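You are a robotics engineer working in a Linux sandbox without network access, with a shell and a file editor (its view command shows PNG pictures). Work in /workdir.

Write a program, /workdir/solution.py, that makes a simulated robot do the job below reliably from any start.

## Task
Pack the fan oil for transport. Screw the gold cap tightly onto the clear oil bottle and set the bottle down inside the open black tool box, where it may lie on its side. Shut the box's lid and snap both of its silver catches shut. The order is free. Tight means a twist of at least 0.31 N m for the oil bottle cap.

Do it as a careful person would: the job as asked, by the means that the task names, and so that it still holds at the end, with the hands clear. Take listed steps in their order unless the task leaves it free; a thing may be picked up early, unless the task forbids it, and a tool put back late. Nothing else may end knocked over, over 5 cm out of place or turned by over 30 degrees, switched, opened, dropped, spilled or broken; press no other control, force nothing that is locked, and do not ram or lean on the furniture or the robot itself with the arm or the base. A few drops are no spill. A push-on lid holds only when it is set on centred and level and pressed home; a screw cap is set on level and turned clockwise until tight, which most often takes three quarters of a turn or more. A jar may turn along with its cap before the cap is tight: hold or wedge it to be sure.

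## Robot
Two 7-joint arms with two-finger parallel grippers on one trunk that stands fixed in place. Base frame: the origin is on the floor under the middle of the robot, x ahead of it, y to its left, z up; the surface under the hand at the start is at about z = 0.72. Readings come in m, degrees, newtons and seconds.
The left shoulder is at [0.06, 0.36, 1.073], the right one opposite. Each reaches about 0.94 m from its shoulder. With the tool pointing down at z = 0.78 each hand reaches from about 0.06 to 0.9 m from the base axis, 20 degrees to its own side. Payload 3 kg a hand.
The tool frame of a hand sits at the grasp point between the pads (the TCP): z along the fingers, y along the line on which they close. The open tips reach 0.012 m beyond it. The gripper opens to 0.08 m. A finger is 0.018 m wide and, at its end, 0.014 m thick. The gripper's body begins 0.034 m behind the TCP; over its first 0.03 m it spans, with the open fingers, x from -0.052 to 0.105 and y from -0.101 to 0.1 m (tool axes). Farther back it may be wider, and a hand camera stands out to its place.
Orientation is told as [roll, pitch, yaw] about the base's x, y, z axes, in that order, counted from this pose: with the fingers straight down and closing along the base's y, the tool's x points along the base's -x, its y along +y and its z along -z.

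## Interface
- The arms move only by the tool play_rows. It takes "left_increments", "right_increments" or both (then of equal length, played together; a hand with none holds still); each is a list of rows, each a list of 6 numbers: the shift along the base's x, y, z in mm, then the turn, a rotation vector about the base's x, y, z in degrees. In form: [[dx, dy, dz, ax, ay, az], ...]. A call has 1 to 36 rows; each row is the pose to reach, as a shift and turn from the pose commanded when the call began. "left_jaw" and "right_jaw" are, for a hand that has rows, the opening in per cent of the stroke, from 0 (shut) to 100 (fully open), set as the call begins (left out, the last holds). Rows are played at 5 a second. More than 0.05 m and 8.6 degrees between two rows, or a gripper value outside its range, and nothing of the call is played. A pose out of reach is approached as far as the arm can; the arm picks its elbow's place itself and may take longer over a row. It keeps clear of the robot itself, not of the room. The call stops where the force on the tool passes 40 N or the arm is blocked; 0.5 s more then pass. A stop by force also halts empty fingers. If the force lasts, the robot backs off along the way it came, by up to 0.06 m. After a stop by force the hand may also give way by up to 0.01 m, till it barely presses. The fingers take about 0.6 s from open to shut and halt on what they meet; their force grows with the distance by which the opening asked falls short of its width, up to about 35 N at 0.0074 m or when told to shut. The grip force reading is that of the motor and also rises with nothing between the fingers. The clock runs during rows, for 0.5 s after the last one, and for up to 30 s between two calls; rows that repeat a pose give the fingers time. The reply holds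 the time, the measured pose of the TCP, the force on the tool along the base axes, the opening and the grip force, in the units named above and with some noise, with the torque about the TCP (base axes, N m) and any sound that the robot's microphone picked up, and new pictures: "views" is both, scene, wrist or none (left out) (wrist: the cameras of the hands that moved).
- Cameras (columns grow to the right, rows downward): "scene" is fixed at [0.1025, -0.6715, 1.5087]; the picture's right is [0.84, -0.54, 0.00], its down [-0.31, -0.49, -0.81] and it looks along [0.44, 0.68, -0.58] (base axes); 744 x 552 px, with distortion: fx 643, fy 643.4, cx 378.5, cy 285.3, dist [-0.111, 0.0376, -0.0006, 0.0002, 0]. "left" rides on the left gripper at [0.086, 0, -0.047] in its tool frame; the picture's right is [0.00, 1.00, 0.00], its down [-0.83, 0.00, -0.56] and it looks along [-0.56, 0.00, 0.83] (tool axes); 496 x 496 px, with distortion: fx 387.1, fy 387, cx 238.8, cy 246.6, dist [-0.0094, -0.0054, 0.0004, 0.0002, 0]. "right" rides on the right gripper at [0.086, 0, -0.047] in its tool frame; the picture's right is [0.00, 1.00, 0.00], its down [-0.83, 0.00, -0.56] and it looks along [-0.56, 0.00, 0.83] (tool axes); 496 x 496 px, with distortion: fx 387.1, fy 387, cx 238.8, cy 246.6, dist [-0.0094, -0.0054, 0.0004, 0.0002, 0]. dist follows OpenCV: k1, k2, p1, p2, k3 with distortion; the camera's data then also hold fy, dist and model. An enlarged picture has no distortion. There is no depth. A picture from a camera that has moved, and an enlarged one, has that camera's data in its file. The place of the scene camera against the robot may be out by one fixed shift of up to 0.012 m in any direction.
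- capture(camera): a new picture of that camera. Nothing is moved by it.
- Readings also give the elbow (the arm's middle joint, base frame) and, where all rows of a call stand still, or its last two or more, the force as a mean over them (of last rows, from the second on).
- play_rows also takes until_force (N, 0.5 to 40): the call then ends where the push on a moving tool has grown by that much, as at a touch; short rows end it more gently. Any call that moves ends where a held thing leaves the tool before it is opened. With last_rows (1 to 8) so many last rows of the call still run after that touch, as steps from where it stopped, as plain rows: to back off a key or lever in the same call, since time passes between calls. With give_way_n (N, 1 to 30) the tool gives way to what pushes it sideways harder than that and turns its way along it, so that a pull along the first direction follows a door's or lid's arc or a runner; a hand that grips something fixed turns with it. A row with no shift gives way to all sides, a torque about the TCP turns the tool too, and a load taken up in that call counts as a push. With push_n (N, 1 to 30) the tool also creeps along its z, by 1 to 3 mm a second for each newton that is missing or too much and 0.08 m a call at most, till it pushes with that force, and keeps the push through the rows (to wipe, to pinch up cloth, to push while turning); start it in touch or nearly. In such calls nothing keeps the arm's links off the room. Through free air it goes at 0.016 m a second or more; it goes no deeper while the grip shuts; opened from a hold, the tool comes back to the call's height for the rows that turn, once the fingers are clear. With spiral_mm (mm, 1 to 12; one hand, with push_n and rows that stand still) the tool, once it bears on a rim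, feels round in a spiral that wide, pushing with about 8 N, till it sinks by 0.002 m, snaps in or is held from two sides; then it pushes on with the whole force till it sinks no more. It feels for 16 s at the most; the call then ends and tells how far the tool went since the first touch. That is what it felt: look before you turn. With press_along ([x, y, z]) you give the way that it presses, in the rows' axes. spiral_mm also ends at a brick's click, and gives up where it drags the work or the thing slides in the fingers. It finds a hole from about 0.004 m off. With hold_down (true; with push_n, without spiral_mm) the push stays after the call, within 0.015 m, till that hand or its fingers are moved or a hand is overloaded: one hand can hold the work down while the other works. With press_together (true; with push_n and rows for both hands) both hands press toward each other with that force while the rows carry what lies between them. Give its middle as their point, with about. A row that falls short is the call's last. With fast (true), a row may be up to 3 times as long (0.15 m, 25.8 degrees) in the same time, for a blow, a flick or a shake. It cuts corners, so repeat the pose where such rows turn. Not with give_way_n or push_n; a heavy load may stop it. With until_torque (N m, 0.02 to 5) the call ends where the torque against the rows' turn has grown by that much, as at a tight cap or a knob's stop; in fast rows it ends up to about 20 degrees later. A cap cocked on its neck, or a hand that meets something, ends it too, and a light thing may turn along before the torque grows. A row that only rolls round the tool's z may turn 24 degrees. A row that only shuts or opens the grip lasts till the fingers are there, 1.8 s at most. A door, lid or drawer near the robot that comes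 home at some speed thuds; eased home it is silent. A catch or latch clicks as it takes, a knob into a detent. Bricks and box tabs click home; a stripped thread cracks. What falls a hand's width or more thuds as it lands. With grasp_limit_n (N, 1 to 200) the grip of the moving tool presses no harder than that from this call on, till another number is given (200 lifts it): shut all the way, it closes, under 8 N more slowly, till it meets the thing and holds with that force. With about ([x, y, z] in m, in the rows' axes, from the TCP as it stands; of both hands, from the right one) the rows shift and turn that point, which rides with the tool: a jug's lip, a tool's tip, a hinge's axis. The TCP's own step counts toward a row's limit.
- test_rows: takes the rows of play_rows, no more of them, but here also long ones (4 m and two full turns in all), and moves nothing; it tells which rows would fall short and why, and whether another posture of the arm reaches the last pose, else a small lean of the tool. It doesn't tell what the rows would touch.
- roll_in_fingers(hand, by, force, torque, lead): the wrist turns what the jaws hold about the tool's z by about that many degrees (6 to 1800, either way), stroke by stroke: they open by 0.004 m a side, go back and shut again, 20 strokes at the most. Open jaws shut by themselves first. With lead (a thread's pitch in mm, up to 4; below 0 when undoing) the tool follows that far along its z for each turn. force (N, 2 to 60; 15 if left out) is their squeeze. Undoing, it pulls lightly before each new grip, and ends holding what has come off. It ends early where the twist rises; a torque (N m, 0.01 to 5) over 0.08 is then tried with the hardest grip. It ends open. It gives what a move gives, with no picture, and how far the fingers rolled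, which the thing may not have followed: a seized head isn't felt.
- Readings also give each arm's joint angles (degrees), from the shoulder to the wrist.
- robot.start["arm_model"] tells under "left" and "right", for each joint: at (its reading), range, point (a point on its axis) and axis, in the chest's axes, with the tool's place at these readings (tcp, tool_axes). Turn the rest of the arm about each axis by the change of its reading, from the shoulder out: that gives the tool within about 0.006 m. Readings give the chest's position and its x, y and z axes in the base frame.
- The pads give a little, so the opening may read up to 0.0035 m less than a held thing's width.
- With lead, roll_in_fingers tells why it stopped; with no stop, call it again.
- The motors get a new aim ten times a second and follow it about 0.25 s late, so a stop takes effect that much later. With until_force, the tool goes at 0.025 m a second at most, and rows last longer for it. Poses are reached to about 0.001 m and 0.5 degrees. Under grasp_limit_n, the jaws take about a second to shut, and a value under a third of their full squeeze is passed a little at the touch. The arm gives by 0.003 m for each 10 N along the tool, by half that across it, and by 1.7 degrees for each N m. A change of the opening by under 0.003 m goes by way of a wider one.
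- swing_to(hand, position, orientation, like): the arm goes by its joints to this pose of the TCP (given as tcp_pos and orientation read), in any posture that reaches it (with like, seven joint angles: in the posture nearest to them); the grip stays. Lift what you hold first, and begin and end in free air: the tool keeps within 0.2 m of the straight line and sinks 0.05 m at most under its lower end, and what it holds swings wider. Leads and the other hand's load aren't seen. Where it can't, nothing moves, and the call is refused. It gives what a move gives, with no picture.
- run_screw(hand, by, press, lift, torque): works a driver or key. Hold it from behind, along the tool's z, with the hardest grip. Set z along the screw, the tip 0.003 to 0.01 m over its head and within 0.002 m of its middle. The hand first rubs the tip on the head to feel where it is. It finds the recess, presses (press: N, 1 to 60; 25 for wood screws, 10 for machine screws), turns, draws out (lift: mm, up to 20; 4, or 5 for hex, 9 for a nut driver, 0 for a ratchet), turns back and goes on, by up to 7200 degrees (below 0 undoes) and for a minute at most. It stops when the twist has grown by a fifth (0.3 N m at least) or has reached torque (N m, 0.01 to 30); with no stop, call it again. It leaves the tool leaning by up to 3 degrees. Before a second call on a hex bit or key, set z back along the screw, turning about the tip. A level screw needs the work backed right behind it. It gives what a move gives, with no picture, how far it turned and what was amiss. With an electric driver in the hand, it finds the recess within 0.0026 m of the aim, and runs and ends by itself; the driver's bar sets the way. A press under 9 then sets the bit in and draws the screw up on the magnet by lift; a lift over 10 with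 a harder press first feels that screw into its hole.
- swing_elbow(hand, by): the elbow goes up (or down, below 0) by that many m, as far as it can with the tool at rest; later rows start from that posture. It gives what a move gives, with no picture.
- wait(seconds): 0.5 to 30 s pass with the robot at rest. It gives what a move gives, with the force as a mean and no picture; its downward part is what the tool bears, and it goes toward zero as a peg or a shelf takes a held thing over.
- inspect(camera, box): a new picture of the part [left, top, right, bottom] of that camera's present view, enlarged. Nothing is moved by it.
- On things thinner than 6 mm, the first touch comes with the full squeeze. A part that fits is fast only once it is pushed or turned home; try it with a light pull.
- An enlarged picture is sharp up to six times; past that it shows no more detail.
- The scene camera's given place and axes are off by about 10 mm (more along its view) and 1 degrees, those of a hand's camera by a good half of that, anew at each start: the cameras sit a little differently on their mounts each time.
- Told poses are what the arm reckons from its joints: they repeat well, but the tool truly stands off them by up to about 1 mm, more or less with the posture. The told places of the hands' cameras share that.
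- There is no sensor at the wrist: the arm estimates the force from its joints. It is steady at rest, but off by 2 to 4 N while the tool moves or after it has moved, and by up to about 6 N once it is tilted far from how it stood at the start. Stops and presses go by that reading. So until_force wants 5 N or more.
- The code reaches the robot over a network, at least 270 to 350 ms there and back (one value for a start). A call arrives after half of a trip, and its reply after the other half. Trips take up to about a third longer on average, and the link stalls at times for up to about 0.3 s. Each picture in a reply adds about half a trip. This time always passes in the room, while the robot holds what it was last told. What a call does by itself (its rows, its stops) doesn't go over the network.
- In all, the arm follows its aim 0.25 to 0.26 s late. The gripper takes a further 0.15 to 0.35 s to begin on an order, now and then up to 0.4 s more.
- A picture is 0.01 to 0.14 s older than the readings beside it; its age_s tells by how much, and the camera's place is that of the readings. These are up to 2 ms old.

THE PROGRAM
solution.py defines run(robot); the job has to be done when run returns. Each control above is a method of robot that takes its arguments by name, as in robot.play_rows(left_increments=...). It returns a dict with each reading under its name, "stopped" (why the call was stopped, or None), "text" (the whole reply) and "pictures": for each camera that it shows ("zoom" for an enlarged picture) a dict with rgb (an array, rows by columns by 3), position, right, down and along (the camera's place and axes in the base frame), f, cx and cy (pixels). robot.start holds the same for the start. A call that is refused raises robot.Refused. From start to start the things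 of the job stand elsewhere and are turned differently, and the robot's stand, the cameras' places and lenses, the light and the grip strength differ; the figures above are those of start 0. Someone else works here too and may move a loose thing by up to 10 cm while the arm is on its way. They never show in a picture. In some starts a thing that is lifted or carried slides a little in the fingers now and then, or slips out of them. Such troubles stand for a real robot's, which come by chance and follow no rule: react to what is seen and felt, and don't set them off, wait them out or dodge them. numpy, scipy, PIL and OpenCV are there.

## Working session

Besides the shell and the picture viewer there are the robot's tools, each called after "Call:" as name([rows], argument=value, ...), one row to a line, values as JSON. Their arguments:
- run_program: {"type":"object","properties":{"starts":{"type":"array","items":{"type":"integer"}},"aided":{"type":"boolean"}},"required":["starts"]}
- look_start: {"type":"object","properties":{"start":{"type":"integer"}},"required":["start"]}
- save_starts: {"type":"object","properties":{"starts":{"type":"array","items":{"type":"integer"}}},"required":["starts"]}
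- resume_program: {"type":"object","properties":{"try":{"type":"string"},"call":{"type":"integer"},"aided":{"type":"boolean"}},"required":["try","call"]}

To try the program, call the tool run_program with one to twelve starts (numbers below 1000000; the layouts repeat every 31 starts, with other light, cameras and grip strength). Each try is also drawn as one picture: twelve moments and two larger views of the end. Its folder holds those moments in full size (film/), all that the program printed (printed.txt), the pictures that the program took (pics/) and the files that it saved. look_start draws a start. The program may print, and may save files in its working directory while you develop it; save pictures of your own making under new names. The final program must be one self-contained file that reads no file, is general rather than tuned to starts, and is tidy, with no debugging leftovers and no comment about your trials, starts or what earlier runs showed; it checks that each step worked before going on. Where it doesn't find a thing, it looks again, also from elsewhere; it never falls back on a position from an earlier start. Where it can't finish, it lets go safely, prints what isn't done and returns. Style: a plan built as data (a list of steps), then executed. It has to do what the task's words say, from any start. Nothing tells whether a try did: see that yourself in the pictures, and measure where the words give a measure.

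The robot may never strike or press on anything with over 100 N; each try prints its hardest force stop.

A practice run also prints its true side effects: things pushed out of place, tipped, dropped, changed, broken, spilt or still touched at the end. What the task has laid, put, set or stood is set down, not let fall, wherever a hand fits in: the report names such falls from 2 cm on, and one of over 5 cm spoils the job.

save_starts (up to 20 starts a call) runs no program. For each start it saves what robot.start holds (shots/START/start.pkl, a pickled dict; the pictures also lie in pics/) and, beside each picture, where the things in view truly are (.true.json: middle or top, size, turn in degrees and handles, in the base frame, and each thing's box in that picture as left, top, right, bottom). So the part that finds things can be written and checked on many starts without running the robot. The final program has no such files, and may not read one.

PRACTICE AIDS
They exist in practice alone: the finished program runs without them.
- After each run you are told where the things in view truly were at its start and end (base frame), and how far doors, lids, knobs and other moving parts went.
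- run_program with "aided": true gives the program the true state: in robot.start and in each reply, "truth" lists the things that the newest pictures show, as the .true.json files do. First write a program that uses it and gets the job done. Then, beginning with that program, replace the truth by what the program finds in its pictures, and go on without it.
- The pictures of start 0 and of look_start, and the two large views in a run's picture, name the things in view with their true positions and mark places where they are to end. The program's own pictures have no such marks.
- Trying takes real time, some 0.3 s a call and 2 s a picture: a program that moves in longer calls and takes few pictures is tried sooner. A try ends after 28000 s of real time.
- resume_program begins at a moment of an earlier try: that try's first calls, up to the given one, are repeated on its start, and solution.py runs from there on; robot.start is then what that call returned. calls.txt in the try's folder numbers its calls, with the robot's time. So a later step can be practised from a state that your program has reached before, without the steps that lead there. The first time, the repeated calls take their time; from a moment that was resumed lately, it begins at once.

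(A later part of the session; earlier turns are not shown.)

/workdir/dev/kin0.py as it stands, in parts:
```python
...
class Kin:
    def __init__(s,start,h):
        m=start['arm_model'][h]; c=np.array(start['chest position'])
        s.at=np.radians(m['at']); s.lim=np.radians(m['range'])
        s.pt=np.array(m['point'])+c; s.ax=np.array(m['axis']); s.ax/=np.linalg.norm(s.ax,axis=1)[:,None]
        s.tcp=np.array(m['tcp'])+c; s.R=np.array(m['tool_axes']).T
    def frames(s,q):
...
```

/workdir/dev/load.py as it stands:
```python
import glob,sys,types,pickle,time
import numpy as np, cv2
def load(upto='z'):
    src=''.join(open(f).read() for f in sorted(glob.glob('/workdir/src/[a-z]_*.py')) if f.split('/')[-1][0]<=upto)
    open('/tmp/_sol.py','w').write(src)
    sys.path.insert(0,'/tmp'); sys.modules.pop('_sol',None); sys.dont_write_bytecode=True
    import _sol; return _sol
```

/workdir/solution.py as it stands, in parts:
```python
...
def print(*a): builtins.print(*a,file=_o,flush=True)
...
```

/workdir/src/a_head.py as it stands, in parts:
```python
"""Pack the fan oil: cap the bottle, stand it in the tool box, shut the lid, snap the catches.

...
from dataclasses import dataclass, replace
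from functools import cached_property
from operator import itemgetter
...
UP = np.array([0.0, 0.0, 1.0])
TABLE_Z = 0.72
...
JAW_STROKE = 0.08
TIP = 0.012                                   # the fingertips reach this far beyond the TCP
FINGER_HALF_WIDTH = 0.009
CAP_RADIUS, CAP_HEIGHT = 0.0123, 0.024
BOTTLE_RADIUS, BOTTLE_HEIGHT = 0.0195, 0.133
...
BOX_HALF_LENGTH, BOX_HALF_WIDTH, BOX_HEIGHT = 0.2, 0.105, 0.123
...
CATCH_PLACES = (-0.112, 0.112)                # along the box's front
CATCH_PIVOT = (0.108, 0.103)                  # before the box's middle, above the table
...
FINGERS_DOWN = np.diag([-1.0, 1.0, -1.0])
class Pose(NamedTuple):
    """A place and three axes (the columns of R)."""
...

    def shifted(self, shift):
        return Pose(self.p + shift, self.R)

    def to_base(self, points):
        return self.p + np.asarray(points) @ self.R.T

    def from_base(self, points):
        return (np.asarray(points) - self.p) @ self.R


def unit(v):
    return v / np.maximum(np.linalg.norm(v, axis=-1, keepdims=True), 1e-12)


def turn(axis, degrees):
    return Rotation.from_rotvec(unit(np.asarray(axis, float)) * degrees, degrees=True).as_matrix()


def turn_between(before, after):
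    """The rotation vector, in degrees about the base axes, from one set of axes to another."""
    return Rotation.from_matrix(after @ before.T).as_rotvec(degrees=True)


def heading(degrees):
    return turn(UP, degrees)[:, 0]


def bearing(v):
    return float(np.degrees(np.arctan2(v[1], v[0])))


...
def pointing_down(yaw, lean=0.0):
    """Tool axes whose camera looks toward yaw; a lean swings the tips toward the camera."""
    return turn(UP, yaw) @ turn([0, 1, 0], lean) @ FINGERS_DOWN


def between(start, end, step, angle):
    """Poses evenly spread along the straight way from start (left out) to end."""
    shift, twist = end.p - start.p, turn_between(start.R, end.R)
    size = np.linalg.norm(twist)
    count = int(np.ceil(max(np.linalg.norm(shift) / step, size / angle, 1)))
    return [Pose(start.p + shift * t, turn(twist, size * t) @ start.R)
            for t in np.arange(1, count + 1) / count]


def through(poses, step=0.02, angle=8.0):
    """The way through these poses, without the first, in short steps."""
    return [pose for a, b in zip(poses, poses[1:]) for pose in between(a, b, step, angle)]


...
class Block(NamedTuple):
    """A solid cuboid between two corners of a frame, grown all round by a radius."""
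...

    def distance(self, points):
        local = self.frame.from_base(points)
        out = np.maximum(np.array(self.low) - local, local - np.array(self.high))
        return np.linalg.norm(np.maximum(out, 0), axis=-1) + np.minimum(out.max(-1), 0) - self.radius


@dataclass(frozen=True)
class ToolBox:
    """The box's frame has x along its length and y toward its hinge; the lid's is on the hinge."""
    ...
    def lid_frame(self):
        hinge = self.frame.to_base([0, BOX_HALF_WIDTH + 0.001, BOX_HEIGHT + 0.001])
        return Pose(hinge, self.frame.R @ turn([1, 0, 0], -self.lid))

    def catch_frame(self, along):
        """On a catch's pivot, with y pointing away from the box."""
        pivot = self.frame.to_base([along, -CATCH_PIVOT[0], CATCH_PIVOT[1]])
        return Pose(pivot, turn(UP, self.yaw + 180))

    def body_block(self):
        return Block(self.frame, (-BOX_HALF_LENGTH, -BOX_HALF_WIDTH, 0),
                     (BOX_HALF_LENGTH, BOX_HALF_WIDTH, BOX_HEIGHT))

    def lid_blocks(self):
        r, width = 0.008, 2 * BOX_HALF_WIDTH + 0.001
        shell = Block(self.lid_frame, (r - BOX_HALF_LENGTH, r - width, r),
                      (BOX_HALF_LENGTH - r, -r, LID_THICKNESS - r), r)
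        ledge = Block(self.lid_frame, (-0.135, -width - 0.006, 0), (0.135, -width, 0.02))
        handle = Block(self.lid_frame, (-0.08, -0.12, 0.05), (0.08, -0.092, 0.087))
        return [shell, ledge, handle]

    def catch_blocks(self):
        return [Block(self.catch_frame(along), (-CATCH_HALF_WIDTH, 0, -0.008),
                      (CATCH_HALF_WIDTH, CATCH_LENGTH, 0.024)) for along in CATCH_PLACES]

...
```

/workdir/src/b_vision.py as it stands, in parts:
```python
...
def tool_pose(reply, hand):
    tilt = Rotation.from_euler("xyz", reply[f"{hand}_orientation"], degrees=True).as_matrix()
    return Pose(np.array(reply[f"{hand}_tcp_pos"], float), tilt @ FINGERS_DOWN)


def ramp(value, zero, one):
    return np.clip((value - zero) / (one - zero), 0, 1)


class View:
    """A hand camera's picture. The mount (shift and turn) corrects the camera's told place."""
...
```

View /workdir/dev/m1.png

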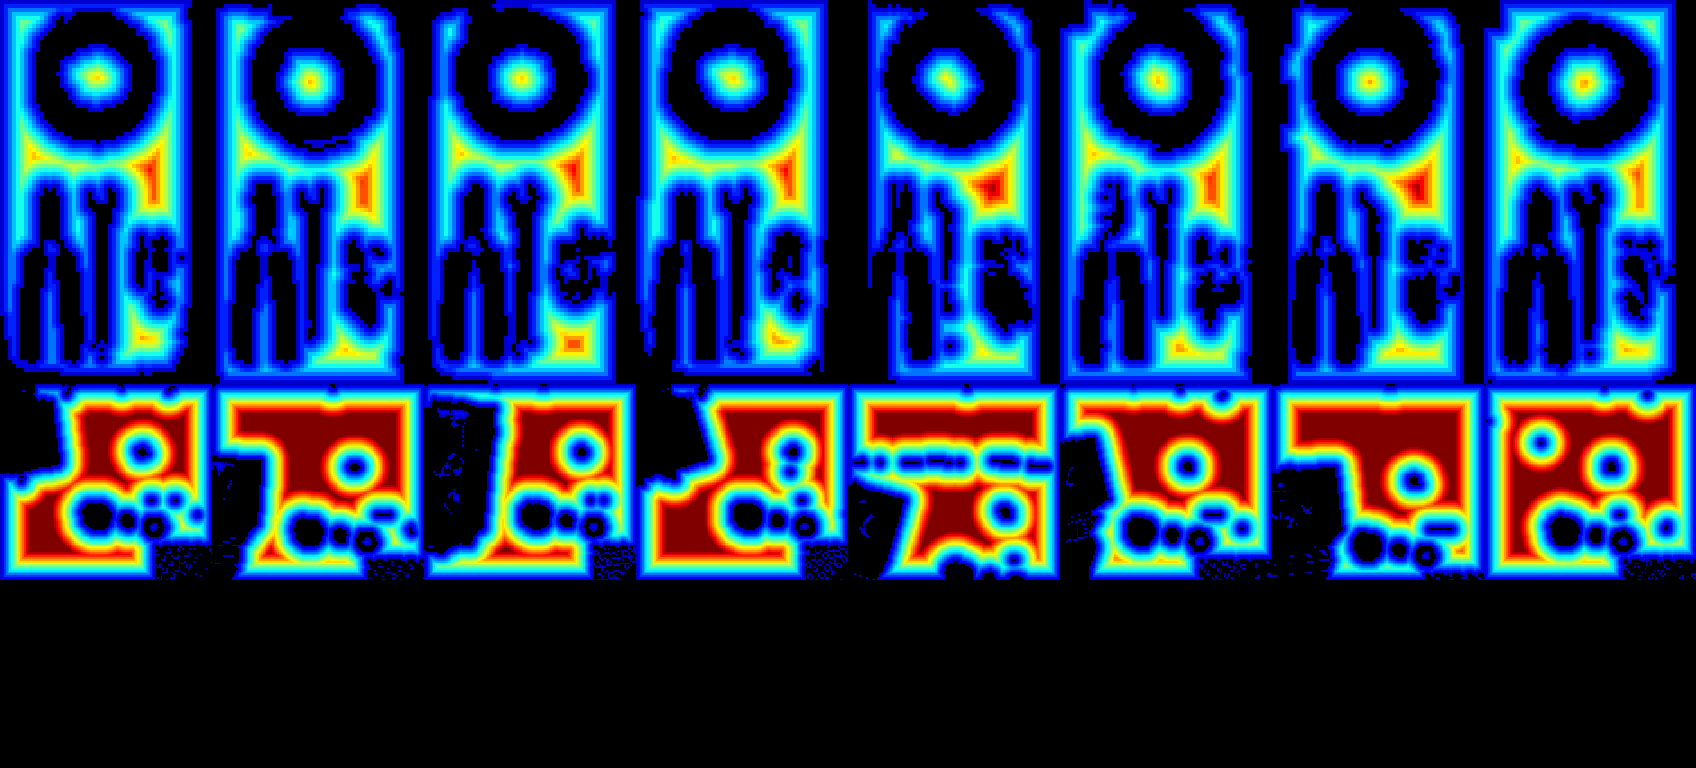

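```bash
cd /workdir && df -h . | tail -1 && cat > src/c_arms.py <<'E'
# ---------------------------------------------------------------- where the arms fit

ORIGIN = Pose(np.zeros(3), np.eye(3))
TABLE = Block(ORIGIN, (0.25, -2, 0), (2, 2, TABLE_Z))
SMALL_THINGS = Block(ORIGIN, (0.25, -2, 0), (2, 2, TABLE_Z + 0.04))
FIXTURES = [Block(ORIGIN, (-2, -2, 0), (2, -0.8, 3)),                       # beyond the work space
            Block(ORIGIN, (-0.1, -0.42, 0), (0.14, 0.42, 0.74), 0.02),      # the trunk
            Block(ORIGIN, (0.06, 0.36, 0.7), (0.06, 0.36, 1.05), 0.11),     # the shoulders
            Block(ORIGIN, (0.06, -0.36, 0.7), (0.06, -0.36, 1.05), 0.11)]
GRIPPER = [Block(ORIGIN, (-0.012, -0.094, -0.064), (0.012, 0.094, -0.042), 0.008),
           Block(ORIGIN, (-0.01, -0.08, -0.082), (0.01, 0.08, -0.082), 0.022),
           Block(ORIGIN, (-0.046, -0.016, -0.09), (-0.03, 0.016, -0.044), 0.006),
           Block(ORIGIN, (0.076, -0.012, -0.068), (0.104, 0.012, -0.045), 0.011),   # the camera
           Block(ORIGIN, (0.04, 0, -0.085), (0.085, 0, -0.085), 0.022),
           Block(ORIGIN, (0, 0.06, -0.135), (0, 0.06, -0.135), 0.03),
           Block(ORIGIN, (0, 0, -0.245), (0, 0, -0.125), 0.047)]


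def fingers(opening):
    blocks = []
    for (low, high, thick), side in itertools.product(((-0.01, 0.01, 0.012), (-0.032, -0.02, 0.022)), (-1, 1)):
        inner, outer = sorted((side * (opening / 2 + 0.002), side * (opening / 2 + thick)))
        blocks.append(Block(ORIGIN, (-0.007, inner, low), (0.007, outer, high), 0.002))
    return blocks


def carried(blocks, tool):
    """Blocks of the tool's frame, in the base frame."""
    return [block._replace(frame=tool @ block.frame) for block in blocks]


def clearance(room, centres, radii):
    """The least gap between the blocks of a room and each set of balls."""
    return np.min([(block.distance(centres) - radii).min(-1) for block in room], axis=0)


def tool_clearance(room, tools, parts):
    balls = np.vstack([part.balls() for part in parts])
    return clearance(room, tools.p[:, None] + balls[:, :3] @ tools.R.swapaxes(1, 2), balls[:, 3])


class Option(NamedTuple):
    """One of several ways of the tool, all with as many poses, that would serve."""
    way: list
    cost: float = 0.0


class Move(NamedTuple):
    """A chosen way, with the arm's postures at its beginning and its end."""
    way: list
    cost: float
    first: np.ndarray
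    last: np.ndarray


class Arm:
    """One arm's kinematics. Postures are rows of seven joint angles, and tools are rows of poses."""

    def __init__(self, start, hand):
        model = start["arm_model"][hand]
        chest = Pose(np.array(start["chest position"]), np.array(start["chest axes"]).T)
        self.rest = np.array(model["at"])
        self.points = chest.to_base(model["point"])
        self.axes = unit(np.array(model["axis"]) @ chest.R.T)
        self.tool = chest @ Pose(np.array(model["tcp"]), np.array(model["tool_axes"]).T)
        self.low, self.high = np.array(model["range"]).T + [[5], [-5]]
        self.low[3], self.high[5] = 34, 140     # neither a straight elbow nor a folded wrist

    def forward(self, postures):
        """The tools, and each joint's points and axes."""
        R, shift, points, axes = np.tile(np.eye(3), (len(postures), 1, 1)), 0.0, [], []
        for point, axis, angle in zip(self.points, self.axes, np.radians(postures - self.rest).T):
            points.append(R @ point + shift)
            axes.append(R @ axis)
            R = R @ Rotation.from_rotvec(angle[:, None] * axis).as_matrix()
            shift = points[-1] - R @ point
        return Pose(R @ self.tool.p + shift, R @ self.tool.R), np.array(points), np.array(axes)

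    def solve(self, goals, postures, rounds):
        """The postures that the least joint motion leads to, and which of them reach their goals."""
        for _ in range(rounds):
            tools, points, axes = self.forward(postures)
            miss = np.c_[goals.p - tools.p, 0.3 * np.radians(turn_between(tools.R, goals.R))]
            slope = np.concatenate([np.cross(axes, tools.p - points), 0.3 * axes], -1).swapaxes(0, 1)
            pull = np.linalg.solve(slope.swapaxes(1, 2) @ slope + 1e-4 * np.eye(6), miss[..., None])
            change = np.degrees(slope @ pull)[..., 0]
            change /= np.maximum(np.abs(change).max(1, keepdims=True) / 20, 1)
            postures = np.clip(postures + change, self.low, self.high)
        return postures, np.linalg.norm(miss, axis=1) < 0.001

    def seeds(self, place):
        """Postures from which to look for those that reach a place."""
        toward = -bearing(place - self.points[0])
        return [[toward - 0.8 * swivel, 15, swivel, 110, forearm, 70, wrist]
                for swivel, forearm, wrist in itertools.product((0, -45, 45), (0, -80, 80), (-135, 45))]

    def links(self, postures):
        """The arm from its elbow to its wrist as capsules: two ends and a radius."""
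        _, points, axes = self.forward(postures)
        elbow, wrist = points[3], points[4]
        return [(points[2], (points[0] + 3 * points[2]) / 4, 0.065),
                (elbow - 0.05 * axes[3], elbow + 0.05 * axes[3], 0.07),
                (wrist, wrist + 0.36 * axes[4], 0.062),
                (wrist + 0.08 * axes[5], wrist + 0.04 * axes[5] + 0.2 * axes[4], 0.052),
                (wrist, points[6] + 0.107 * axes[6], 0.052)]

    def link_clearance(self, room, postures):
        links = self.links(postures)
        centres = np.concatenate([np.linspace(a, b, 6, axis=1) for a, b, _ in links], axis=1)
        return clearance(room, centres, np.repeat([radius for _, _, radius in links], 6))

    def blocks(self, posture, parts):
        """The arm and the parts on its tool, for the other arm to keep clear of."""
        tools, _, _ = self.forward(posture[None])
        return ([capsule(a[0], b[0], radius) for a, b, radius in self.links(posture[None])]
                + carried(parts, tools.rows(0)))

    def best_move(self, options, now, room, opening, handled=(), moving=None):
        """The option that the arm follows with most room and ease, or None.

        The fingers may touch what is handled; moving holds further blocks for each pose.
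        """
        if not options:
            return None
        stages = []
        for index in range(len(options[0].way)):
            legs = [(option.way[max(index - 1, 0)], option.way[index]) for option in options]
            before, after = (Pose(*map(np.array, zip(*poses))) for poses in zip(*legs))
            blocks = room + moving[index] if moving else room
            stages += [(tools, blocks) for tools in between(before, after, 0.03, 12)]

        cost = np.array([option.cost for option in options], float)
        for parts, more, needed, liked in ((GRIPPER, handled, 0.005, 0.03), (fingers(opening), (), 0.002, 0.012)):
            gap = np.min([tool_clearance([*blocks, *more], tools, parts) for tools, blocks in stages], axis=0)
            cost += np.where(gap < needed, np.inf, ramp(gap, liked, 0) ** 2)
        kept = np.flatnonzero(cost < np.inf)
        if not len(kept):
            return None

        seeds = np.array([self.seeds(options[index].way[0].p) for index in kept])
        kept = np.repeat(kept, seeds.shape[1])
        postures, _ = self.solve(stages[0][0].rows(kept), seeds.reshape(-1, 7), 20)
        first, strain = postures, np.zeros(len(kept))
        for tools, blocks in stages:
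            postures, reached = self.solve(tools.rows(kept), postures, 3)
            gap = self.link_clearance(blocks, postures)
            margin = np.minimum(postures - self.low, self.high - postures).min(1)
            strain = np.maximum(strain, ramp(gap, 0.08, 0) ** 2 + ramp(margin, 25, 0) ** 2)
            good = reached & (gap > 0.015)
            kept, first, postures, strain = kept[good], first[good], postures[good], strain[good]
            if not len(kept):
                return None
        cost = cost[kept] + strain + np.abs(first[:, 2]) / 500 + np.abs(first - now).sum(1) / 2000
        best = np.argmin(cost)
        return Move(options[kept[best]].way, cost[best], first[best], postures[best])

    def route(self, start, goal, home, room, parts):
        """Postures from start to goal between which the joints can swing evenly, or None."""
        def gaps(postures):
            tools, _, _ = self.forward(postures)
            return tools, np.minimum(tool_clearance(room, tools, parts), self.link_clearance(room, postures))

        ends, end_gaps = gaps(np.array([start, goal]))
        rises = np.array([0.06, 0.16, 0.3, 0.3, 0.16, 0.06])
        end = [0, 0, 0, 1, 1, 1]
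        raised, _ = self.solve(ends.rows(end).shifted(rises[:, None] * UP), np.array([start, goal])[end], 20)
        stops = [start, *raised[:3], home, *raised[3:], goal]

        @cache
        def clear(a, b):
            tools, gap = gaps(np.linspace(stops[a], stops[b], int(np.abs(stops[b] - stops[a]).max() / 2) + 2))
            from_ends = np.linalg.norm(tools.p[:, None] - ends.p, axis=-1)
            return (gap > np.minimum((end_gaps - 0.003 + 0.1 * from_ends).min(1), 0.03)).all()

        for count in range(len(stops) - 1):
            for via in itertools.combinations(range(1, len(stops) - 1), count):
                order = (0, *via, len(stops) - 1)
                if all(clear(a, b) for a, b in zip(order, order[1:])):
                    return [stops[index] for index in order]
        return None


E
python3 - <<'E'
s=open('/workdir/src/a_head.py').read()
s=s.replace("from functools import cached_property","from functools import cache, cached_property, partial")
s=s.replace('''    def shifted(self, shift):''','''    def __matmul__(self, inner):
        """A pose that is given in this frame, in the base frame."""
        return Pose(self.to_base(inner.p), self.R @ inner.R)

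    def rows(self, index):
        return Pose(self.p[index], self.R[index])

    def shifted(self, shift):''')
s=s.replace('''    size = np.linalg.norm(twist)
    count = int(np.ceil(max(np.linalg.norm(shift) / step, size / angle, 1)))
    return [Pose(start.p + shift * t, turn(twist, size * t) @ start.R)
''','''    count = int(np.ceil(max(np.linalg.norm(shift, axis=-1).max() / step,
                            np.linalg.norm(twist, axis=-1).max() / angle, 1)))
    return [Pose(start.p + shift * t, Rotation.from_rotvec(twist * t, degrees=True).as_matrix() @ start.R)
''')
s=s.replace('''    def distance(self, points):
''','''    def balls(self):
        """Rows of centre and radius of balls that fill the block."""
        sides = [np.linspace(low, high, int(np.ceil((high - low) / 0.025)) + 1)
                 for low, high in zip(self.low, self.high)]
        centres = self.frame.to_base(list(itertools.product(*sides)))
        return np.c_[centres, np.full(len(centres), self.radius)]

    def distance(self, points):
''')
s=s.replace('''@dataclass(frozen=True)
class ToolBox''','''def along(place, axis):
    """A frame at this place whose z is the axis."""
    return Pose(np.asarray(place, float), Rotation.align_vectors(unit(axis), UP)[0].as_matrix())


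def capsule(start, end, radius):
    return Block(along(start, end - start), (0, 0, 0), (0, 0, np.linalg.norm(end - start)), radius)


@dataclass(frozen=True)
class ToolBox''')
s=s.replace("def catch_frame(self, along)","def catch_frame(self, place)").replace("[along, -CATCH_PIVOT","[place, -CATCH_PIVOT").replace("self.catch_frame(along)","self.catch_frame(place)").replace("for along in CATCH_PLACES","for place in CATCH_PLACES")
open('/workdir/src/a_head.py','w').write(s)
E
cat > src/d_hand.py <<'E'
# ---------------------------------------------------------------- moving a hand

class Trouble(Exception):
    """A step's check failed."""


def require(condition, otherwise):
    if not condition:
        raise Trouble(otherwise)


class Hand:
    """One arm with its gripper and camera."""

    def __init__(self, robot, name):
        self.robot, self.name, self.reply = robot, name, robot.start
        self.arm = Arm(robot.start, name)
        self.side = np.sign(self.arm.points[0][1])
        self.mount = np.zeros(6)
        self.load = []      # what it holds, as blocks in the tool's frame
        parked = Pose(np.array([0.42, 0.42 * self.side, 1.25]), pointing_down(0))
        self.home = self.arm.best_move([Option([parked])], self.posture, FIXTURES, JAW_STROKE).first

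    @property
    def pose(self):
        return tool_pose(self.reply, self.name)

    @property
    def posture(self):
        return np.array(self.reply[f"{self.name}_joint angles"])

    @property
    def width(self):
        return self.reply[f"{self.name}_width"]

    @property
    def parts(self):
        return GRIPPER + fingers(self.width) + self.load

    def holds(self, radius):
        return -0.004 < self.width - 2 * radius < 0.002

    def look(self):
        picture = self.robot.capture(camera=self.name)["pictures"][self.name]
        return View(picture, self.pose, self.width, self.mount)

    def play(self, way, step=0.025, angle=7.0, **settings):
        """Moves the tool through the poses. Tells whether it went all the way without a stop."""
        poses = through([self.pose, *way], step, angle)
        while poses:
            start, part, poses = self.pose, poses[:36], poses[36:]
            rows = [np.r_[1000 * (pose.p - start.p), turn_between(start.R, pose.R)].tolist() for pose in part]
            self.reply = self.robot.play_rows(**{f"{self.name}_increments": rows}, **settings)
            if self.reply["stopped"]:
                return False
        return True

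    def go(self, *way, **settings):
        """Moves the tool through free air."""
        arrived = self.play(way, **settings) and np.linalg.norm(self.pose.p - way[-1].p) < 0.005
        require(arrived, f"the {self.name} hand fell short ({self.reply['stopped'] or 'out of reach'})")

    def grip(self, opening):
        self.play([self.pose] * 2, **{f"{self.name}_jaw": 100 * opening / JAW_STROKE})
        if opening:
            self.load = []

    def travel(self, posture, room):
        """Swings the arm to a posture, round what is in the room."""
        route = self.arm.route(self.posture, posture, self.home, room, self.parts)
        require(route, f"the {self.name} arm has no clear way")
        for before, after in zip(route, route[1:]):
            swings = int(np.ceil(np.max(np.abs(after - before) / [35, 35, 35, 35, 60, 60, 150])))
            for like in np.linspace(before, after, swings + 1)[1:]:
                tool = self.arm.forward(like[None])[0].rows(0)
                with warnings.catch_warnings():
                    warnings.simplefilter("ignore")     # a level tool has more than one set of angles
                    angles = Rotation.from_matrix(tool.R @ FINGERS_DOWN).as_euler("xyz", degrees=True)
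                self.reply = self.robot.swing_to(hand=self.name, position=tool.p.tolist(),
                                                 orientation=angles.tolist(), like=like.tolist())
                require(not self.reply["stopped"], f"the {self.name} arm was stopped on its way")


E
cat > src/e_ways.py <<'E'
# ---------------------------------------------------------------- ways of the tool

YAWS = range(-180, 180, 15)
SIGHT_HEIGHT = 0.11         # of the TCP over what the camera takes a close look at
CAP_GRIP = 0.0055           # of the TCP over the cap's middle
CAP_OPENING = 0.048


def bottle_block(bottle, height=BOTTLE_HEIGHT):
    r = 0.012
    side = (BOTTLE_RADIUS - r) * 0.85
    return Block(bottle, (-side, -side, r), (side, side, height - r), r)


def cap_block(cap):
    return Block(cap, (0, 0, 0), (0, 0, 0), CAP_RADIUS + 0.002)


def strokes(place, size, rise=0.0):
    """Clockwise turns of the upright tool over a place, which it comes down to by rise."""
    return [Option([Pose(place + rise * UP, pointing_down(yaw)), Pose(place, pointing_down(yaw)),
                    Pose(place, pointing_down(yaw - size)), Pose(place + rise * UP, pointing_down(yaw - size))])
            for yaw in YAWS]


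def level_grip(place, yaw):
    """The level tool that points toward yaw with its camera underneath."""
    return Pose(place, pointing_down(yaw, -90))


def lid_grip(place, inward, tilt, side):
    """The tool in the lid's frame with open fingers over and under its edge; a tilt dips the tips."""
    ahead = heading(inward)
    R = turn(np.cross(UP, ahead), tilt) @ np.c_[np.cross(side * UP, ahead), side * UP, ahead]
    depth = 0.021 - min(0.06 * np.sin(np.radians(tilt)), 0.005)
    return Pose(np.array([*place, 0]) + R @ [0, side * (JAW_STROKE / 2 - 0.009), depth - TIP], R)


def lid_ways(box, angles):
    """Ways that take the lid's edge between open fingers through these angles and draw out."""
    front, end = -2 * BOX_HALF_WIDTH - 0.001, BOX_HALF_LENGTH
    edges = [((x, front), 90) for x in (-0.175, -0.04, 0.04, 0.175)]
    edges += [((sign * (end - 0.004), front + 0.004), 90 + 45 * sign) for sign in (-1, 1)]
    edges += [((sign * end, y), 90 + 90 * sign) for sign in (-1, 1) for y in (-0.19, -0.15, -0.11)]
    frames = [replace(box, lid=angle).lid_frame for angle in angles]
    options = []
    for (place, inward), swing, first, last, side in itertools.product(
            edges, (-30, -15, 0, 15, 30), (-16, 0, 14), (0, 14), (-1, 1)):
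        way = [frame @ lid_grip(place, inward + swing, tilt, side)
               for frame, tilt in zip(frames, np.linspace(first, last, len(frames)))]
        outside = [pose.shifted(-0.06 * pose.R[:, 2]) for pose in (way[0], way[-1])]
        options.append(Option([outside[0], *way, outside[1]], abs(swing) / 150 + abs(first) / 100))
    return options


def catch_ways(frame, depth):
    """Ways that sweep a catch's lip up to the box with the side of the shut fingers."""
    lip = [(0.085, 0.06), (0.064, -0.014), (0.05, -0.016), (0.045, 0.004), (0.04, 0.016), (0.034, 0.026),
           (0.028, 0.033), (0.022, 0.039), (depth, 0.041), (0.05, 0.06)]
    options = []
    for lean, roll, twist in itertools.product((0, 8, 16, 25), (-45, -22, 0, 22, 45), (-15, 0, 15)):
        R = turn([0, 1, 0], roll) @ pointing_down(twist - 90, -lean)
        way = [frame @ Pose(np.array([0, out, up]) + R @ [FINGER_HALF_WIDTH, 0, -0.003], R) for out, up in lip]
        options.append(Option(way, abs(lean - 8) / 40 + abs(roll) / 150 + abs(twist) / 40))
    return options


E
cat > dev/t_plan.py <<'E'
from load import *; S=load('e'); from layouts import L
from dataclasses import replace
st=pickle.load(open('/workdir/shots/0/start.pkl','rb'))
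class R: start=st
H={h:S.Hand(R,h) for h in S.HANDS}
print({h:H[h].home.round() for h in H})
for s in map(int,sys.argv[1:]):
    b=L[s]['tool box']; box=S.ToolBox(*b.get('top',b.get('centre'))[:2],b['yaw'])
    out=f"{s} {box.x} {box.y} {box.yaw}"
    for h,o in (('right','left'),('left','right')):
        room=S.FIXTURES+[S.SMALL_THINGS]+H[o].arm.blocks(H[o].home,H[o].parts)
        t=time.time()
        for end in (10,17):
            A=np.linspace(105,end,12); opts=S.lid_ways(box,A)
            m=H[h].arm.best_move(opts,H[h].home,room,0.08,moving=[replace(box,lid=a).blocks() for a in (105,*A,end)])
            if m: break
        out+=f" | {h[0]} lid "+(f"{end} {m.cost:.2f} {box.lid_frame.from_base(m.way[1].p).round(2)[:2]}" if m else "-")+f" {time.time()-t:.0f}s"
        shut=replace(box,lid=0)
        for c in S.CATCH_PLACES:
            m=H[h].arm.best_move(S.catch_ways(shut.catch_frame(c),0.013),H[h].home,room+[shut.body_block(),*shut.lid_blocks()],0)
            out+=f" c {m.cost:.2f}" if m else " c -"
    print(out,flush=True)
E
cd dev && python3 t_plan.py 22 7 21
```

```text
/dev/vda        252G  1.8G   80G   3% /Traceback (most recent call last):
  File "/workdir/dev/t_plan.py", line 5, in <module>
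    H={h:S.Hand(R,h) for h in S.HANDS}
         ~~~~~~^^^^^
  File "/tmp/_sol.py", line 782, in __init__
    self.home = self.arm.best_move([Option([parked])], self.posture, FIXTURES, JAW_STROKE).first
                ~~~~~~~~~~~~~~~~~~^^^^^^^^^^^^^^^^^^^^^^^^^^^^^^^^^^^^^^^^^^^^^^^^^^^^^^^^
  File "/tmp/_sol.py", line 708, in best_move
    stages += [(tools, blocks) for tools in between(before, after, 0.03, 12)]
                                            ~~~~~~~^^^^^^^^^^^^^^^^^^^^^^^^^
  File "/tmp/_sol.py", line 108, in between
    shift, twist = end.p - start.p, turn_between(start.R, end.R)
                                    ~~~~~~~~~~~~^^^^^^^^^^^^^^^^
  File "/tmp/_sol.py", line 85, in turn_between
    return Rotation.from_matrix(after @ before.T).as_rotvec(degrees=True)
           ~~~~~~~~~~~~~~~~~~~~^^^^^^^^^^^^^^^^^^
  File "scipy/spatial/transform/_rotation.pyx", line 1128, in scipy.spatial.transform._rotation.Rotation.from_matrix
ValueError: Expected `matrix` to have shape (3, 3) or (N, 3, 3), got (3, 3, 1)
```

```bash
cd /workdir && sed -i 's/after @ before.T)/after @ before.swapaxes(-1, -2))/' src/a_head.py && cd dev && export OMP_NUM_THREADS=1 OPENBLAS_NUM_THREADS=1 && python3 t_plan.py 22 7 21
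```

```text
{'left': array([ -9., -34.,  -0., 125.,  -0.,  89.,  -9.]), 'right': array([ -9., -34.,  -0., 125.,  -0.,  89.,  -9.])}
22 0.729 -0.237 -106.0 | r lid - 19s c - c - | l lid - 18s c 0.83 c 0.96
7 0.658 -0.302 97.0 | r lid - 17s c - c - | l lid 17 1.11 [ 0.19 -0.11] 15s c - c -
21 0.515 -0.267 -113.0 | r lid - 15s c - c - | l lid - 16s c 0.84 c 1.18
```

```bash
cd /workdir/dev && cat > v3.py <<'E'
from load import *; S=load('e'); from layouts import L
from dataclasses import replace
st=pickle.load(open('/workdir/shots/0/start.pkl','rb'))
print(st['arm_model']['right'])
class R: start=st
H={h:S.Hand(R,h) for h in S.HANDS}
b=L[21]['tool box']; box=S.ToolBox(*b.get('top',b.get('centre'))[:2],b['yaw'])
A=np.linspace(105,10,12); t=time.time(); opts=S.lid_ways(box,A); print(time.time()-t,len(opts))
for i,a in ((0,105),(1,105),(6,A[5]),(12,10),(13,10)):
    T=S.Pose(*map(np.array,zip(*[o.way[i] for o in opts])))
    for parts in (S.GRIPPER,S.fingers(.08)):
        print(i,[np.percentile(S.tool_clearance([bl],T,parts)*1000,[20,60,100]).round().tolist() for bl in replace(box,lid=a).blocks()[:2]],sum(len(p.balls()) for p in parts))
for bl in H['left'].arm.blocks(H['left'].home,[]): print(bl.frame.p.round(2),bl.frame.to_base(bl.high).round(2))
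E
python3 v3.py
```

```text
{'at': [5.58, -15.7, 4.33, 105.92, 1.18, 89.74, 9.72], 'range': [[-164.0, 164.0], [-99.0, 99.0], [-164.0, 164.0], [6.0, 174.0], [-164.0, 164.0], [-33.0, 179.0], [-209.0, 119.0]], 'point': [[0.06, -0.36, 0.0], [0.06, -0.36, 0.0], [-0.0251, -0.3683, 0.3042], [0.0531, -0.3544, 0.3265], [0.4317, -0.2878, 0.4072], [0.4317, -0.2878, 0.4072], [0.5184, -0.2729, 0.3002]], 'axis': [[0.0, 0.0, 1.0], [-0.0972, 0.9953, 0.0], [-0.2693, -0.0263, 0.9627], [-0.1692, 0.9854, -0.0204], [0.9856, 0.1691, -0.0047], [-0.1691, 0.9856, 0.0001], [-0.0001, 0.0001, -1.0]], 'slides': [False, False, False, False, False, False, False], 'tcp': [0.5184, -0.2729, 0.2002], 'tool_axes': [[-1.0, -0.0002, 0.0001], [-0.0002, 1.0, 0.0001], [-0.0001, 0.0001, -1.0]]}
0.9827511310577393 720
0 [[107.0, 234.0, 297.0], [49.0, 70.0, 85.0]] 92
0 [[137.0, 224.0, 251.0], [26.0, 37.0, 43.0]] 32
1 [[73.0, 181.0, 237.0], [-9.0, 10.0, 25.0]] 92
1 [[133.0, 181.0, 197.0], [-1.0, 9.0, 9.0]] 32
6 [[69.0, 157.0, 200.0], [-4.0, 16.0, 25.0]] 92
6 [[106.0, 154.0, 166.0], [8.0, 9.0, 11.0]] 32
12 [[20.0, 29.0, 43.0], [-3.0, 16.0, 25.0]] 92
12 [[0.0, 10.0, 12.0], [9.0, 9.0, 9.0]] 32
13 [[70.0, 85.0, 102.0], [49.0, 75.0, 85.0]] 92
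13 [[37.0, 46.0, 58.0], [34.0, 39.0, 43.0]] 32
[-0.11  0.33  1.33] [-0.07  0.34  1.27]
[-0.04  0.29  1.38] [-0.06  0.39  1.38]
[0.33 0.41 1.46] [-0.02  0.35  1.46]
[0.32 0.48 1.46] [0.13 0.41 1.46]
[0.33 0.41 1.46] [0.42 0.42 1.46]
```

```bash
cd /workdir && python3 - <<'E'
s=open('src/c_arms.py').read()
s=s.replace('''        self.low, self.high = np''','''        self.sense = np.sign(self.axes[0][2])   # the two arms count their rolls opposite ways
        self.low, self.high = np''')
s=s.replace("toward = -bearing(","toward = self.sense * bearing(")
s=s.replace('''        elbow, wrist = points[3], points[4]
''','''        elbow, wrist, to_elbow = points[3], points[4], -self.sense * axes[4]
''').replace("0.36 * axes[4]","0.36 * to_elbow").replace("0.2 * axes[4]","0.2 * to_elbow").replace("points[6] + 0.107 * axes[6]","points[6] - 0.107 * self.sense * axes[6]")
s=s.replace("(0, 0.06, -0.135), (0, 0.06, -0.135)","(0, -0.06, -0.135), (0, 0.06, -0.135)")
open('src/c_arms.py','w').write(s)
E
cd dev && export OMP_NUM_THREADS=1 OPENBLAS_NUM_THREADS=1 && (python3 t_plan.py 22 7 21 20 25 > a.txt & python3 t_plan.py 2 12 27 28 0 > b.txt; wait; cat a.txt b.txt)
```

```text
{'left': array([ -9., -34.,  -0., 125.,  -0.,  89.,  -9.]), 'right': array([ -9., -34.,  -0., 125.,  -0.,  89.,  -9.])}
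22 0.729 -0.237 -106.0 | r lid - 19s c 0.85 c 1.00 | l lid - 19s c 0.83 c 0.96
7 0.658 -0.302 97.0 | r lid 17 0.87 [ 0.19 -0.11] 19s c - c - | l lid 17 1.11 [ 0.19 -0.11] 18s c - c -
21 0.515 -0.267 -113.0 | r lid - 17s c 1.16 c - | l lid - 16s c 0.84 c 1.18
20 0.661 -0.326 135.0 | r lid - 15s c - c 1.08 | l lid 17 1.90 [ 0.19 -0.11] 16s c - c 1.48
25 0.697 -0.18 -83.0 | r lid - 19s c 0.85 c 1.01 | l lid - 17s c 0.86 c 1.54
{'left': array([ -9., -34.,  -0., 125.,  -0.,  89.,  -9.]), 'right': array([ -9., -34.,  -0., 125.,  -0.,  89.,  -9.])}
2 0.483 -0.215 97.0 | r lid 17 1.00 [-0.19 -0.11] 17s c 0.87 c 0.87 | l lid 17 2.66 [ 0.19 -0.11] 16s c - c 1.17
12 0.566 -0.095 175.0 | r lid - 18s c 2.36 c 1.20 | l lid - 17s c 0.84 c 0.84
27 0.615 -0.36 -5.0 | r lid - 18s c 0.83 c 0.84 | l lid 17 2.00 [-0.19 -0.11] 16s c - c -
28 0.564 -0.328 171.0 | r lid - 15s c 1.37 c 1.48 | l lid - 15s c 1.46 c 0.84
0 0.593 -0.162 -82.0 | r lid - 20s c 1.15 c 1.95 | l lid 17 0.90 [-0.19 -0.11] 20s c 0.87 c 0.88
```

```bash
cd /workdir/dev && export OMP_NUM_THREADS=1 OPENBLAS_NUM_THREADS=1 && cat > v3.py <<'E'
from load import *; S=load('e'); from layouts import L
from dataclasses import replace
import inspect,textwrap
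src=textwrap.dedent(inspect.getsource(S.Arm.best_move)).replace("        good = reached","        print(len(kept),reached.sum(),(reached&(gap>0.015)).sum(),end=' | ')\n        good = reached").replace("    kept = np.flatnonzero","    print('hand ok',(cost<np.inf).sum(),np.bincount(np.flatnonzero(cost<np.inf)//60))\n    kept = np.flatnonzero")
d={}; exec(src,S.__dict__,d); S.Arm.best_move=d['best_move']
st=pickle.load(open('/workdir/shots/0/start.pkl','rb'))
class R: start=st
H={h:S.Hand(R,h) for h in S.HANDS}
for s in (21,0):
    b=L[s]['tool box']; box=S.ToolBox(*b.get('top',b.get('centre'))[:2],b['yaw'])
    A=np.linspace(105,10,12); t=time.time(); opts=S.lid_ways(box,A); print()
    m=H['right'].arm.best_move(opts,H['right'].home,S.FIXTURES+[S.SMALL_THINGS],0.08,moving=[replace(box,lid=a).blocks() for a in (105,*A,10)])
E
python3 v3.py
```

```text
hand ok 1 [1]
18 18 18 | hand ok 1 [1]
18 18 18 | 
hand ok 0 []

hand ok 0 []
```

```bash
cd /workdir && sed -i 's/between(before, after, 0.03, 12)/between(before, after, 0.045, 12)/' src/c_arms.py && cd dev && export OMP_NUM_THREADS=1 OPENBLAS_NUM_THREADS=1 && (python3 t_plan.py 22 7 21 20 25 3 23 > a.txt & python3 t_plan.py 2 12 27 28 0 17 4 > b.txt; wait; cat a.txt b.txt)
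```

```text
{'left': array([ -9., -34.,  -0., 125.,  -0.,  89.,  -9.]), 'right': array([ -9., -34.,  -0., 125.,  -0.,  89.,  -9.])}
22 0.729 -0.237 -106.0 | r lid 10 2.44 [ 0.19 -0.15] 7s c 0.85 c 1.00 | l lid - 13s c 0.83 c 0.96
7 0.658 -0.302 97.0 | r lid 10 0.79 [ 0.19 -0.19] 7s c - c - | l lid 10 0.31 [ 0.19 -0.19] 6s c - c -
21 0.515 -0.267 -113.0 | r lid 10 0.96 [-0.04 -0.2 ] 5s c 1.16 c - | l lid - 10s c 0.84 c 1.18
20 0.661 -0.326 135.0 | r lid 10 1.91 [ 0.19 -0.15] 7s c - c 1.08 | l lid 10 0.37 [ 0.19 -0.2 ] 6s c - c 1.48
25 0.697 -0.18 -83.0 | r lid - 16s c 0.85 c 1.04 | l lid 10 0.44 [-0.19 -0.19] 7s c 0.86 c 1.54
3 0.652 -0.265 -147.0 | r lid 10 0.29 [ 0.04 -0.2 ] 8s c 0.93 c 1.62 | l lid - 15s c 0.82 c 0.81
23 0.592 -0.224 143.0 | r lid 10 2.10 [ 0.19 -0.15] 8s c - c 0.99 | l lid 10 0.39 [ 0.17 -0.2 ] 8s c - c 0.84
{'left': array([ -9., -34.,  -0., 125.,  -0.,  89.,  -9.]), 'right': array([ -9., -34.,  -0., 125.,  -0.,  89.,  -9.])}
2 0.483 -0.215 97.0 | r lid 10 0.52 [-0.19 -0.19] 10s c 0.87 c 0.87 | l lid 10 0.66 [ 0.19 -0.2 ] 8s c - c 1.17
12 0.566 -0.095 175.0 | r lid 10 0.74 [ 0.18 -0.2 ] 8s c 2.36 c 1.20 | l lid 10 1.80 [ 0.17 -0.2 ] 7s c 0.84 c 0.84
27 0.615 -0.36 -5.0 | r lid 10 0.41 [-0.04 -0.2 ] 7s c 0.83 c 0.84 | l lid 17 1.56 [-0.19 -0.11] 13s c - c -
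28 0.564 -0.328 171.0 | r lid 10 0.28 [-0.04 -0.2 ] 8s c 1.37 c 1.48 | l lid - 15s c 1.46 c 0.84
0 0.593 -0.162 -82.0 | r lid - 18s c 1.15 c 1.95 | l lid 10 0.25 [-0.19 -0.19] 9s c 0.87 c 0.88
17 0.662 -0.329 -68.0 | r lid 10 1.02 [-0.19 -0.19] 8s c 1.30 c 0.83 | l lid 10 0.50 [-0.19 -0.2 ] 8s c 0.91 c -
4 0.558 -0.098 103.0 | r lid 10 0.25 [-0.19 -0.19] 9s c 2.72 c - | l lid 10 0.94 [ 0.19 -0.2 ] 8s c - c 0.90
```

```bash
cd /workdir && python3 - <<'E'
s=open('src/e_ways.py').read()
a=s.index('def catch_ways')
s=s[:a]+'''def catch_ways(frame, depth):
    """Ways that sweep a catch's lip up to the box with the side of the shut fingers."""
    sweep = [(0.063, 0.06), (0.061, -0.01), (0.05, -0.012), (0.045, 0.006), (0.04, 0.018), (0.034, 0.028),
             (0.028, 0.036), (0.022, 0.042), (depth, 0.045), (0.045, 0.06)]
    options = []
    for lean, rock, roll, twist, aside in itertools.product(
            (0, 8, 16, 25), (0, 18), (-60, -40, -20, 0, 20, 40, 60), (-14, 0, 14), (-0.012, 0, 0.012)):
        way = []
        for out, up in sweep:
            R = turn([0, 1, 0], roll) @ pointing_down(twist - 90, rock * ramp(out, 0.02, 0.06) - lean)
            way.append(frame @ Pose(np.array([aside, out, up]) + R @ [FINGER_HALF_WIDTH, 0, -0.003], R))
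        awkward = abs(lean - 8) / 40 + rock / 60 + abs(roll) / 120 + abs(twist) / 40 + abs(aside) / 0.04
        options.append(Option(way, awkward))
    return options


'''
open('src/e_ways.py','w').write(s)
E
cd dev && cat > t_catch.py <<'E'
from load import *; S=load('e'); from layouts import L
st=pickle.load(open('/workdir/shots/0/start.pkl','rb'))
class R: start=st
H={h:S.Hand(R,h) for h in S.HANDS}
for s in map(int,sys.argv[1:]):
    b=L[s]['tool box']; shut=S.ToolBox(*b.get('top',b.get('centre'))[:2],b['yaw'],0)
    out=f"{s}"; t=time.time()
    for c in S.CATCH_PLACES:
        opts=S.catch_ways(shut.catch_frame(c),0.013); out+=' |'
        for h,o in (('right','left'),('left','right')):
            room=S.FIXTURES+[S.SMALL_THINGS]+H[o].arm.blocks(H[o].home,H[o].parts)
            m=H[h].arm.best_move(opts,H[h].home,room+[shut.body_block(),*shut.lid_blocks()],0)
            out+=f" {m.cost:.2f}" if m else " -"
    print(out,f"{time.time()-t:.0f}s",end='   ')
E
export OMP_NUM_THREADS=1 OPENBLAS_NUM_THREADS=1 && (python3 t_catch.py `seq 0 15` > a.txt & sleep 1; python3 t_catch.py `seq 16 30` > b.txt; wait; cat a.txt b.txt)
```

```text
0 | 0.99 0.82 | 1.75 0.83 15s   1 | 1.48 1.01 | 0.77 - 16s   2 | 0.81 - | 0.82 0.84 16s   3 | 0.87 0.77 | 1.31 0.76 17s   4 | 0.88 - | 1.54 0.82 13s   5 | 0.83 0.81 | 1.18 1.00 16s   6 | 0.83 - | 1.53 - 13s   7 | 2.70 - | 2.09 - 13s   8 | 1.11 0.83 | 0.96 1.69 18s   9 | 1.04 0.87 | 0.82 2.07 18s   10 | 0.81 - | 0.93 - 15s   11 | 1.16 0.82 | 1.13 1.32 15s   12 | 1.87 0.79 | 1.16 0.79 17s   13 | 0.81 - | 0.86 - 15s   14 | 0.81 0.79 | 1.43 1.23 15s   15 | 1.17 2.45 | 0.87 0.79 16s   16 | 0.80 - | 0.82 - 15s   17 | 1.10 0.86 | 0.76 - 17s   18 | 1.72 0.87 | 1.20 - 15s   19 | 0.85 - | 0.83 0.82 15s   20 | 2.87 - | 0.99 1.26 12s   21 | 1.07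 0.79 | - 0.98 15s   22 | 0.79 0.78 | 0.86 0.87 18s   23 | 1.54 - | 0.93 0.80 15s   24 | 1.12 0.83 | 1.06 2.24 16s   25 | 0.79 0.81 | 0.86 1.30 18s   26 | 0.81 0.77 | 1.35 0.80 18s   27 | 0.78 - | 0.79 - 15s   28 | 1.24 1.22 | 1.34 0.79 16s   29 | 0.88 0.80 | 1.84 0.89 15s   30 | 0.80 0.79 | 1.48 0.96 13s   
```

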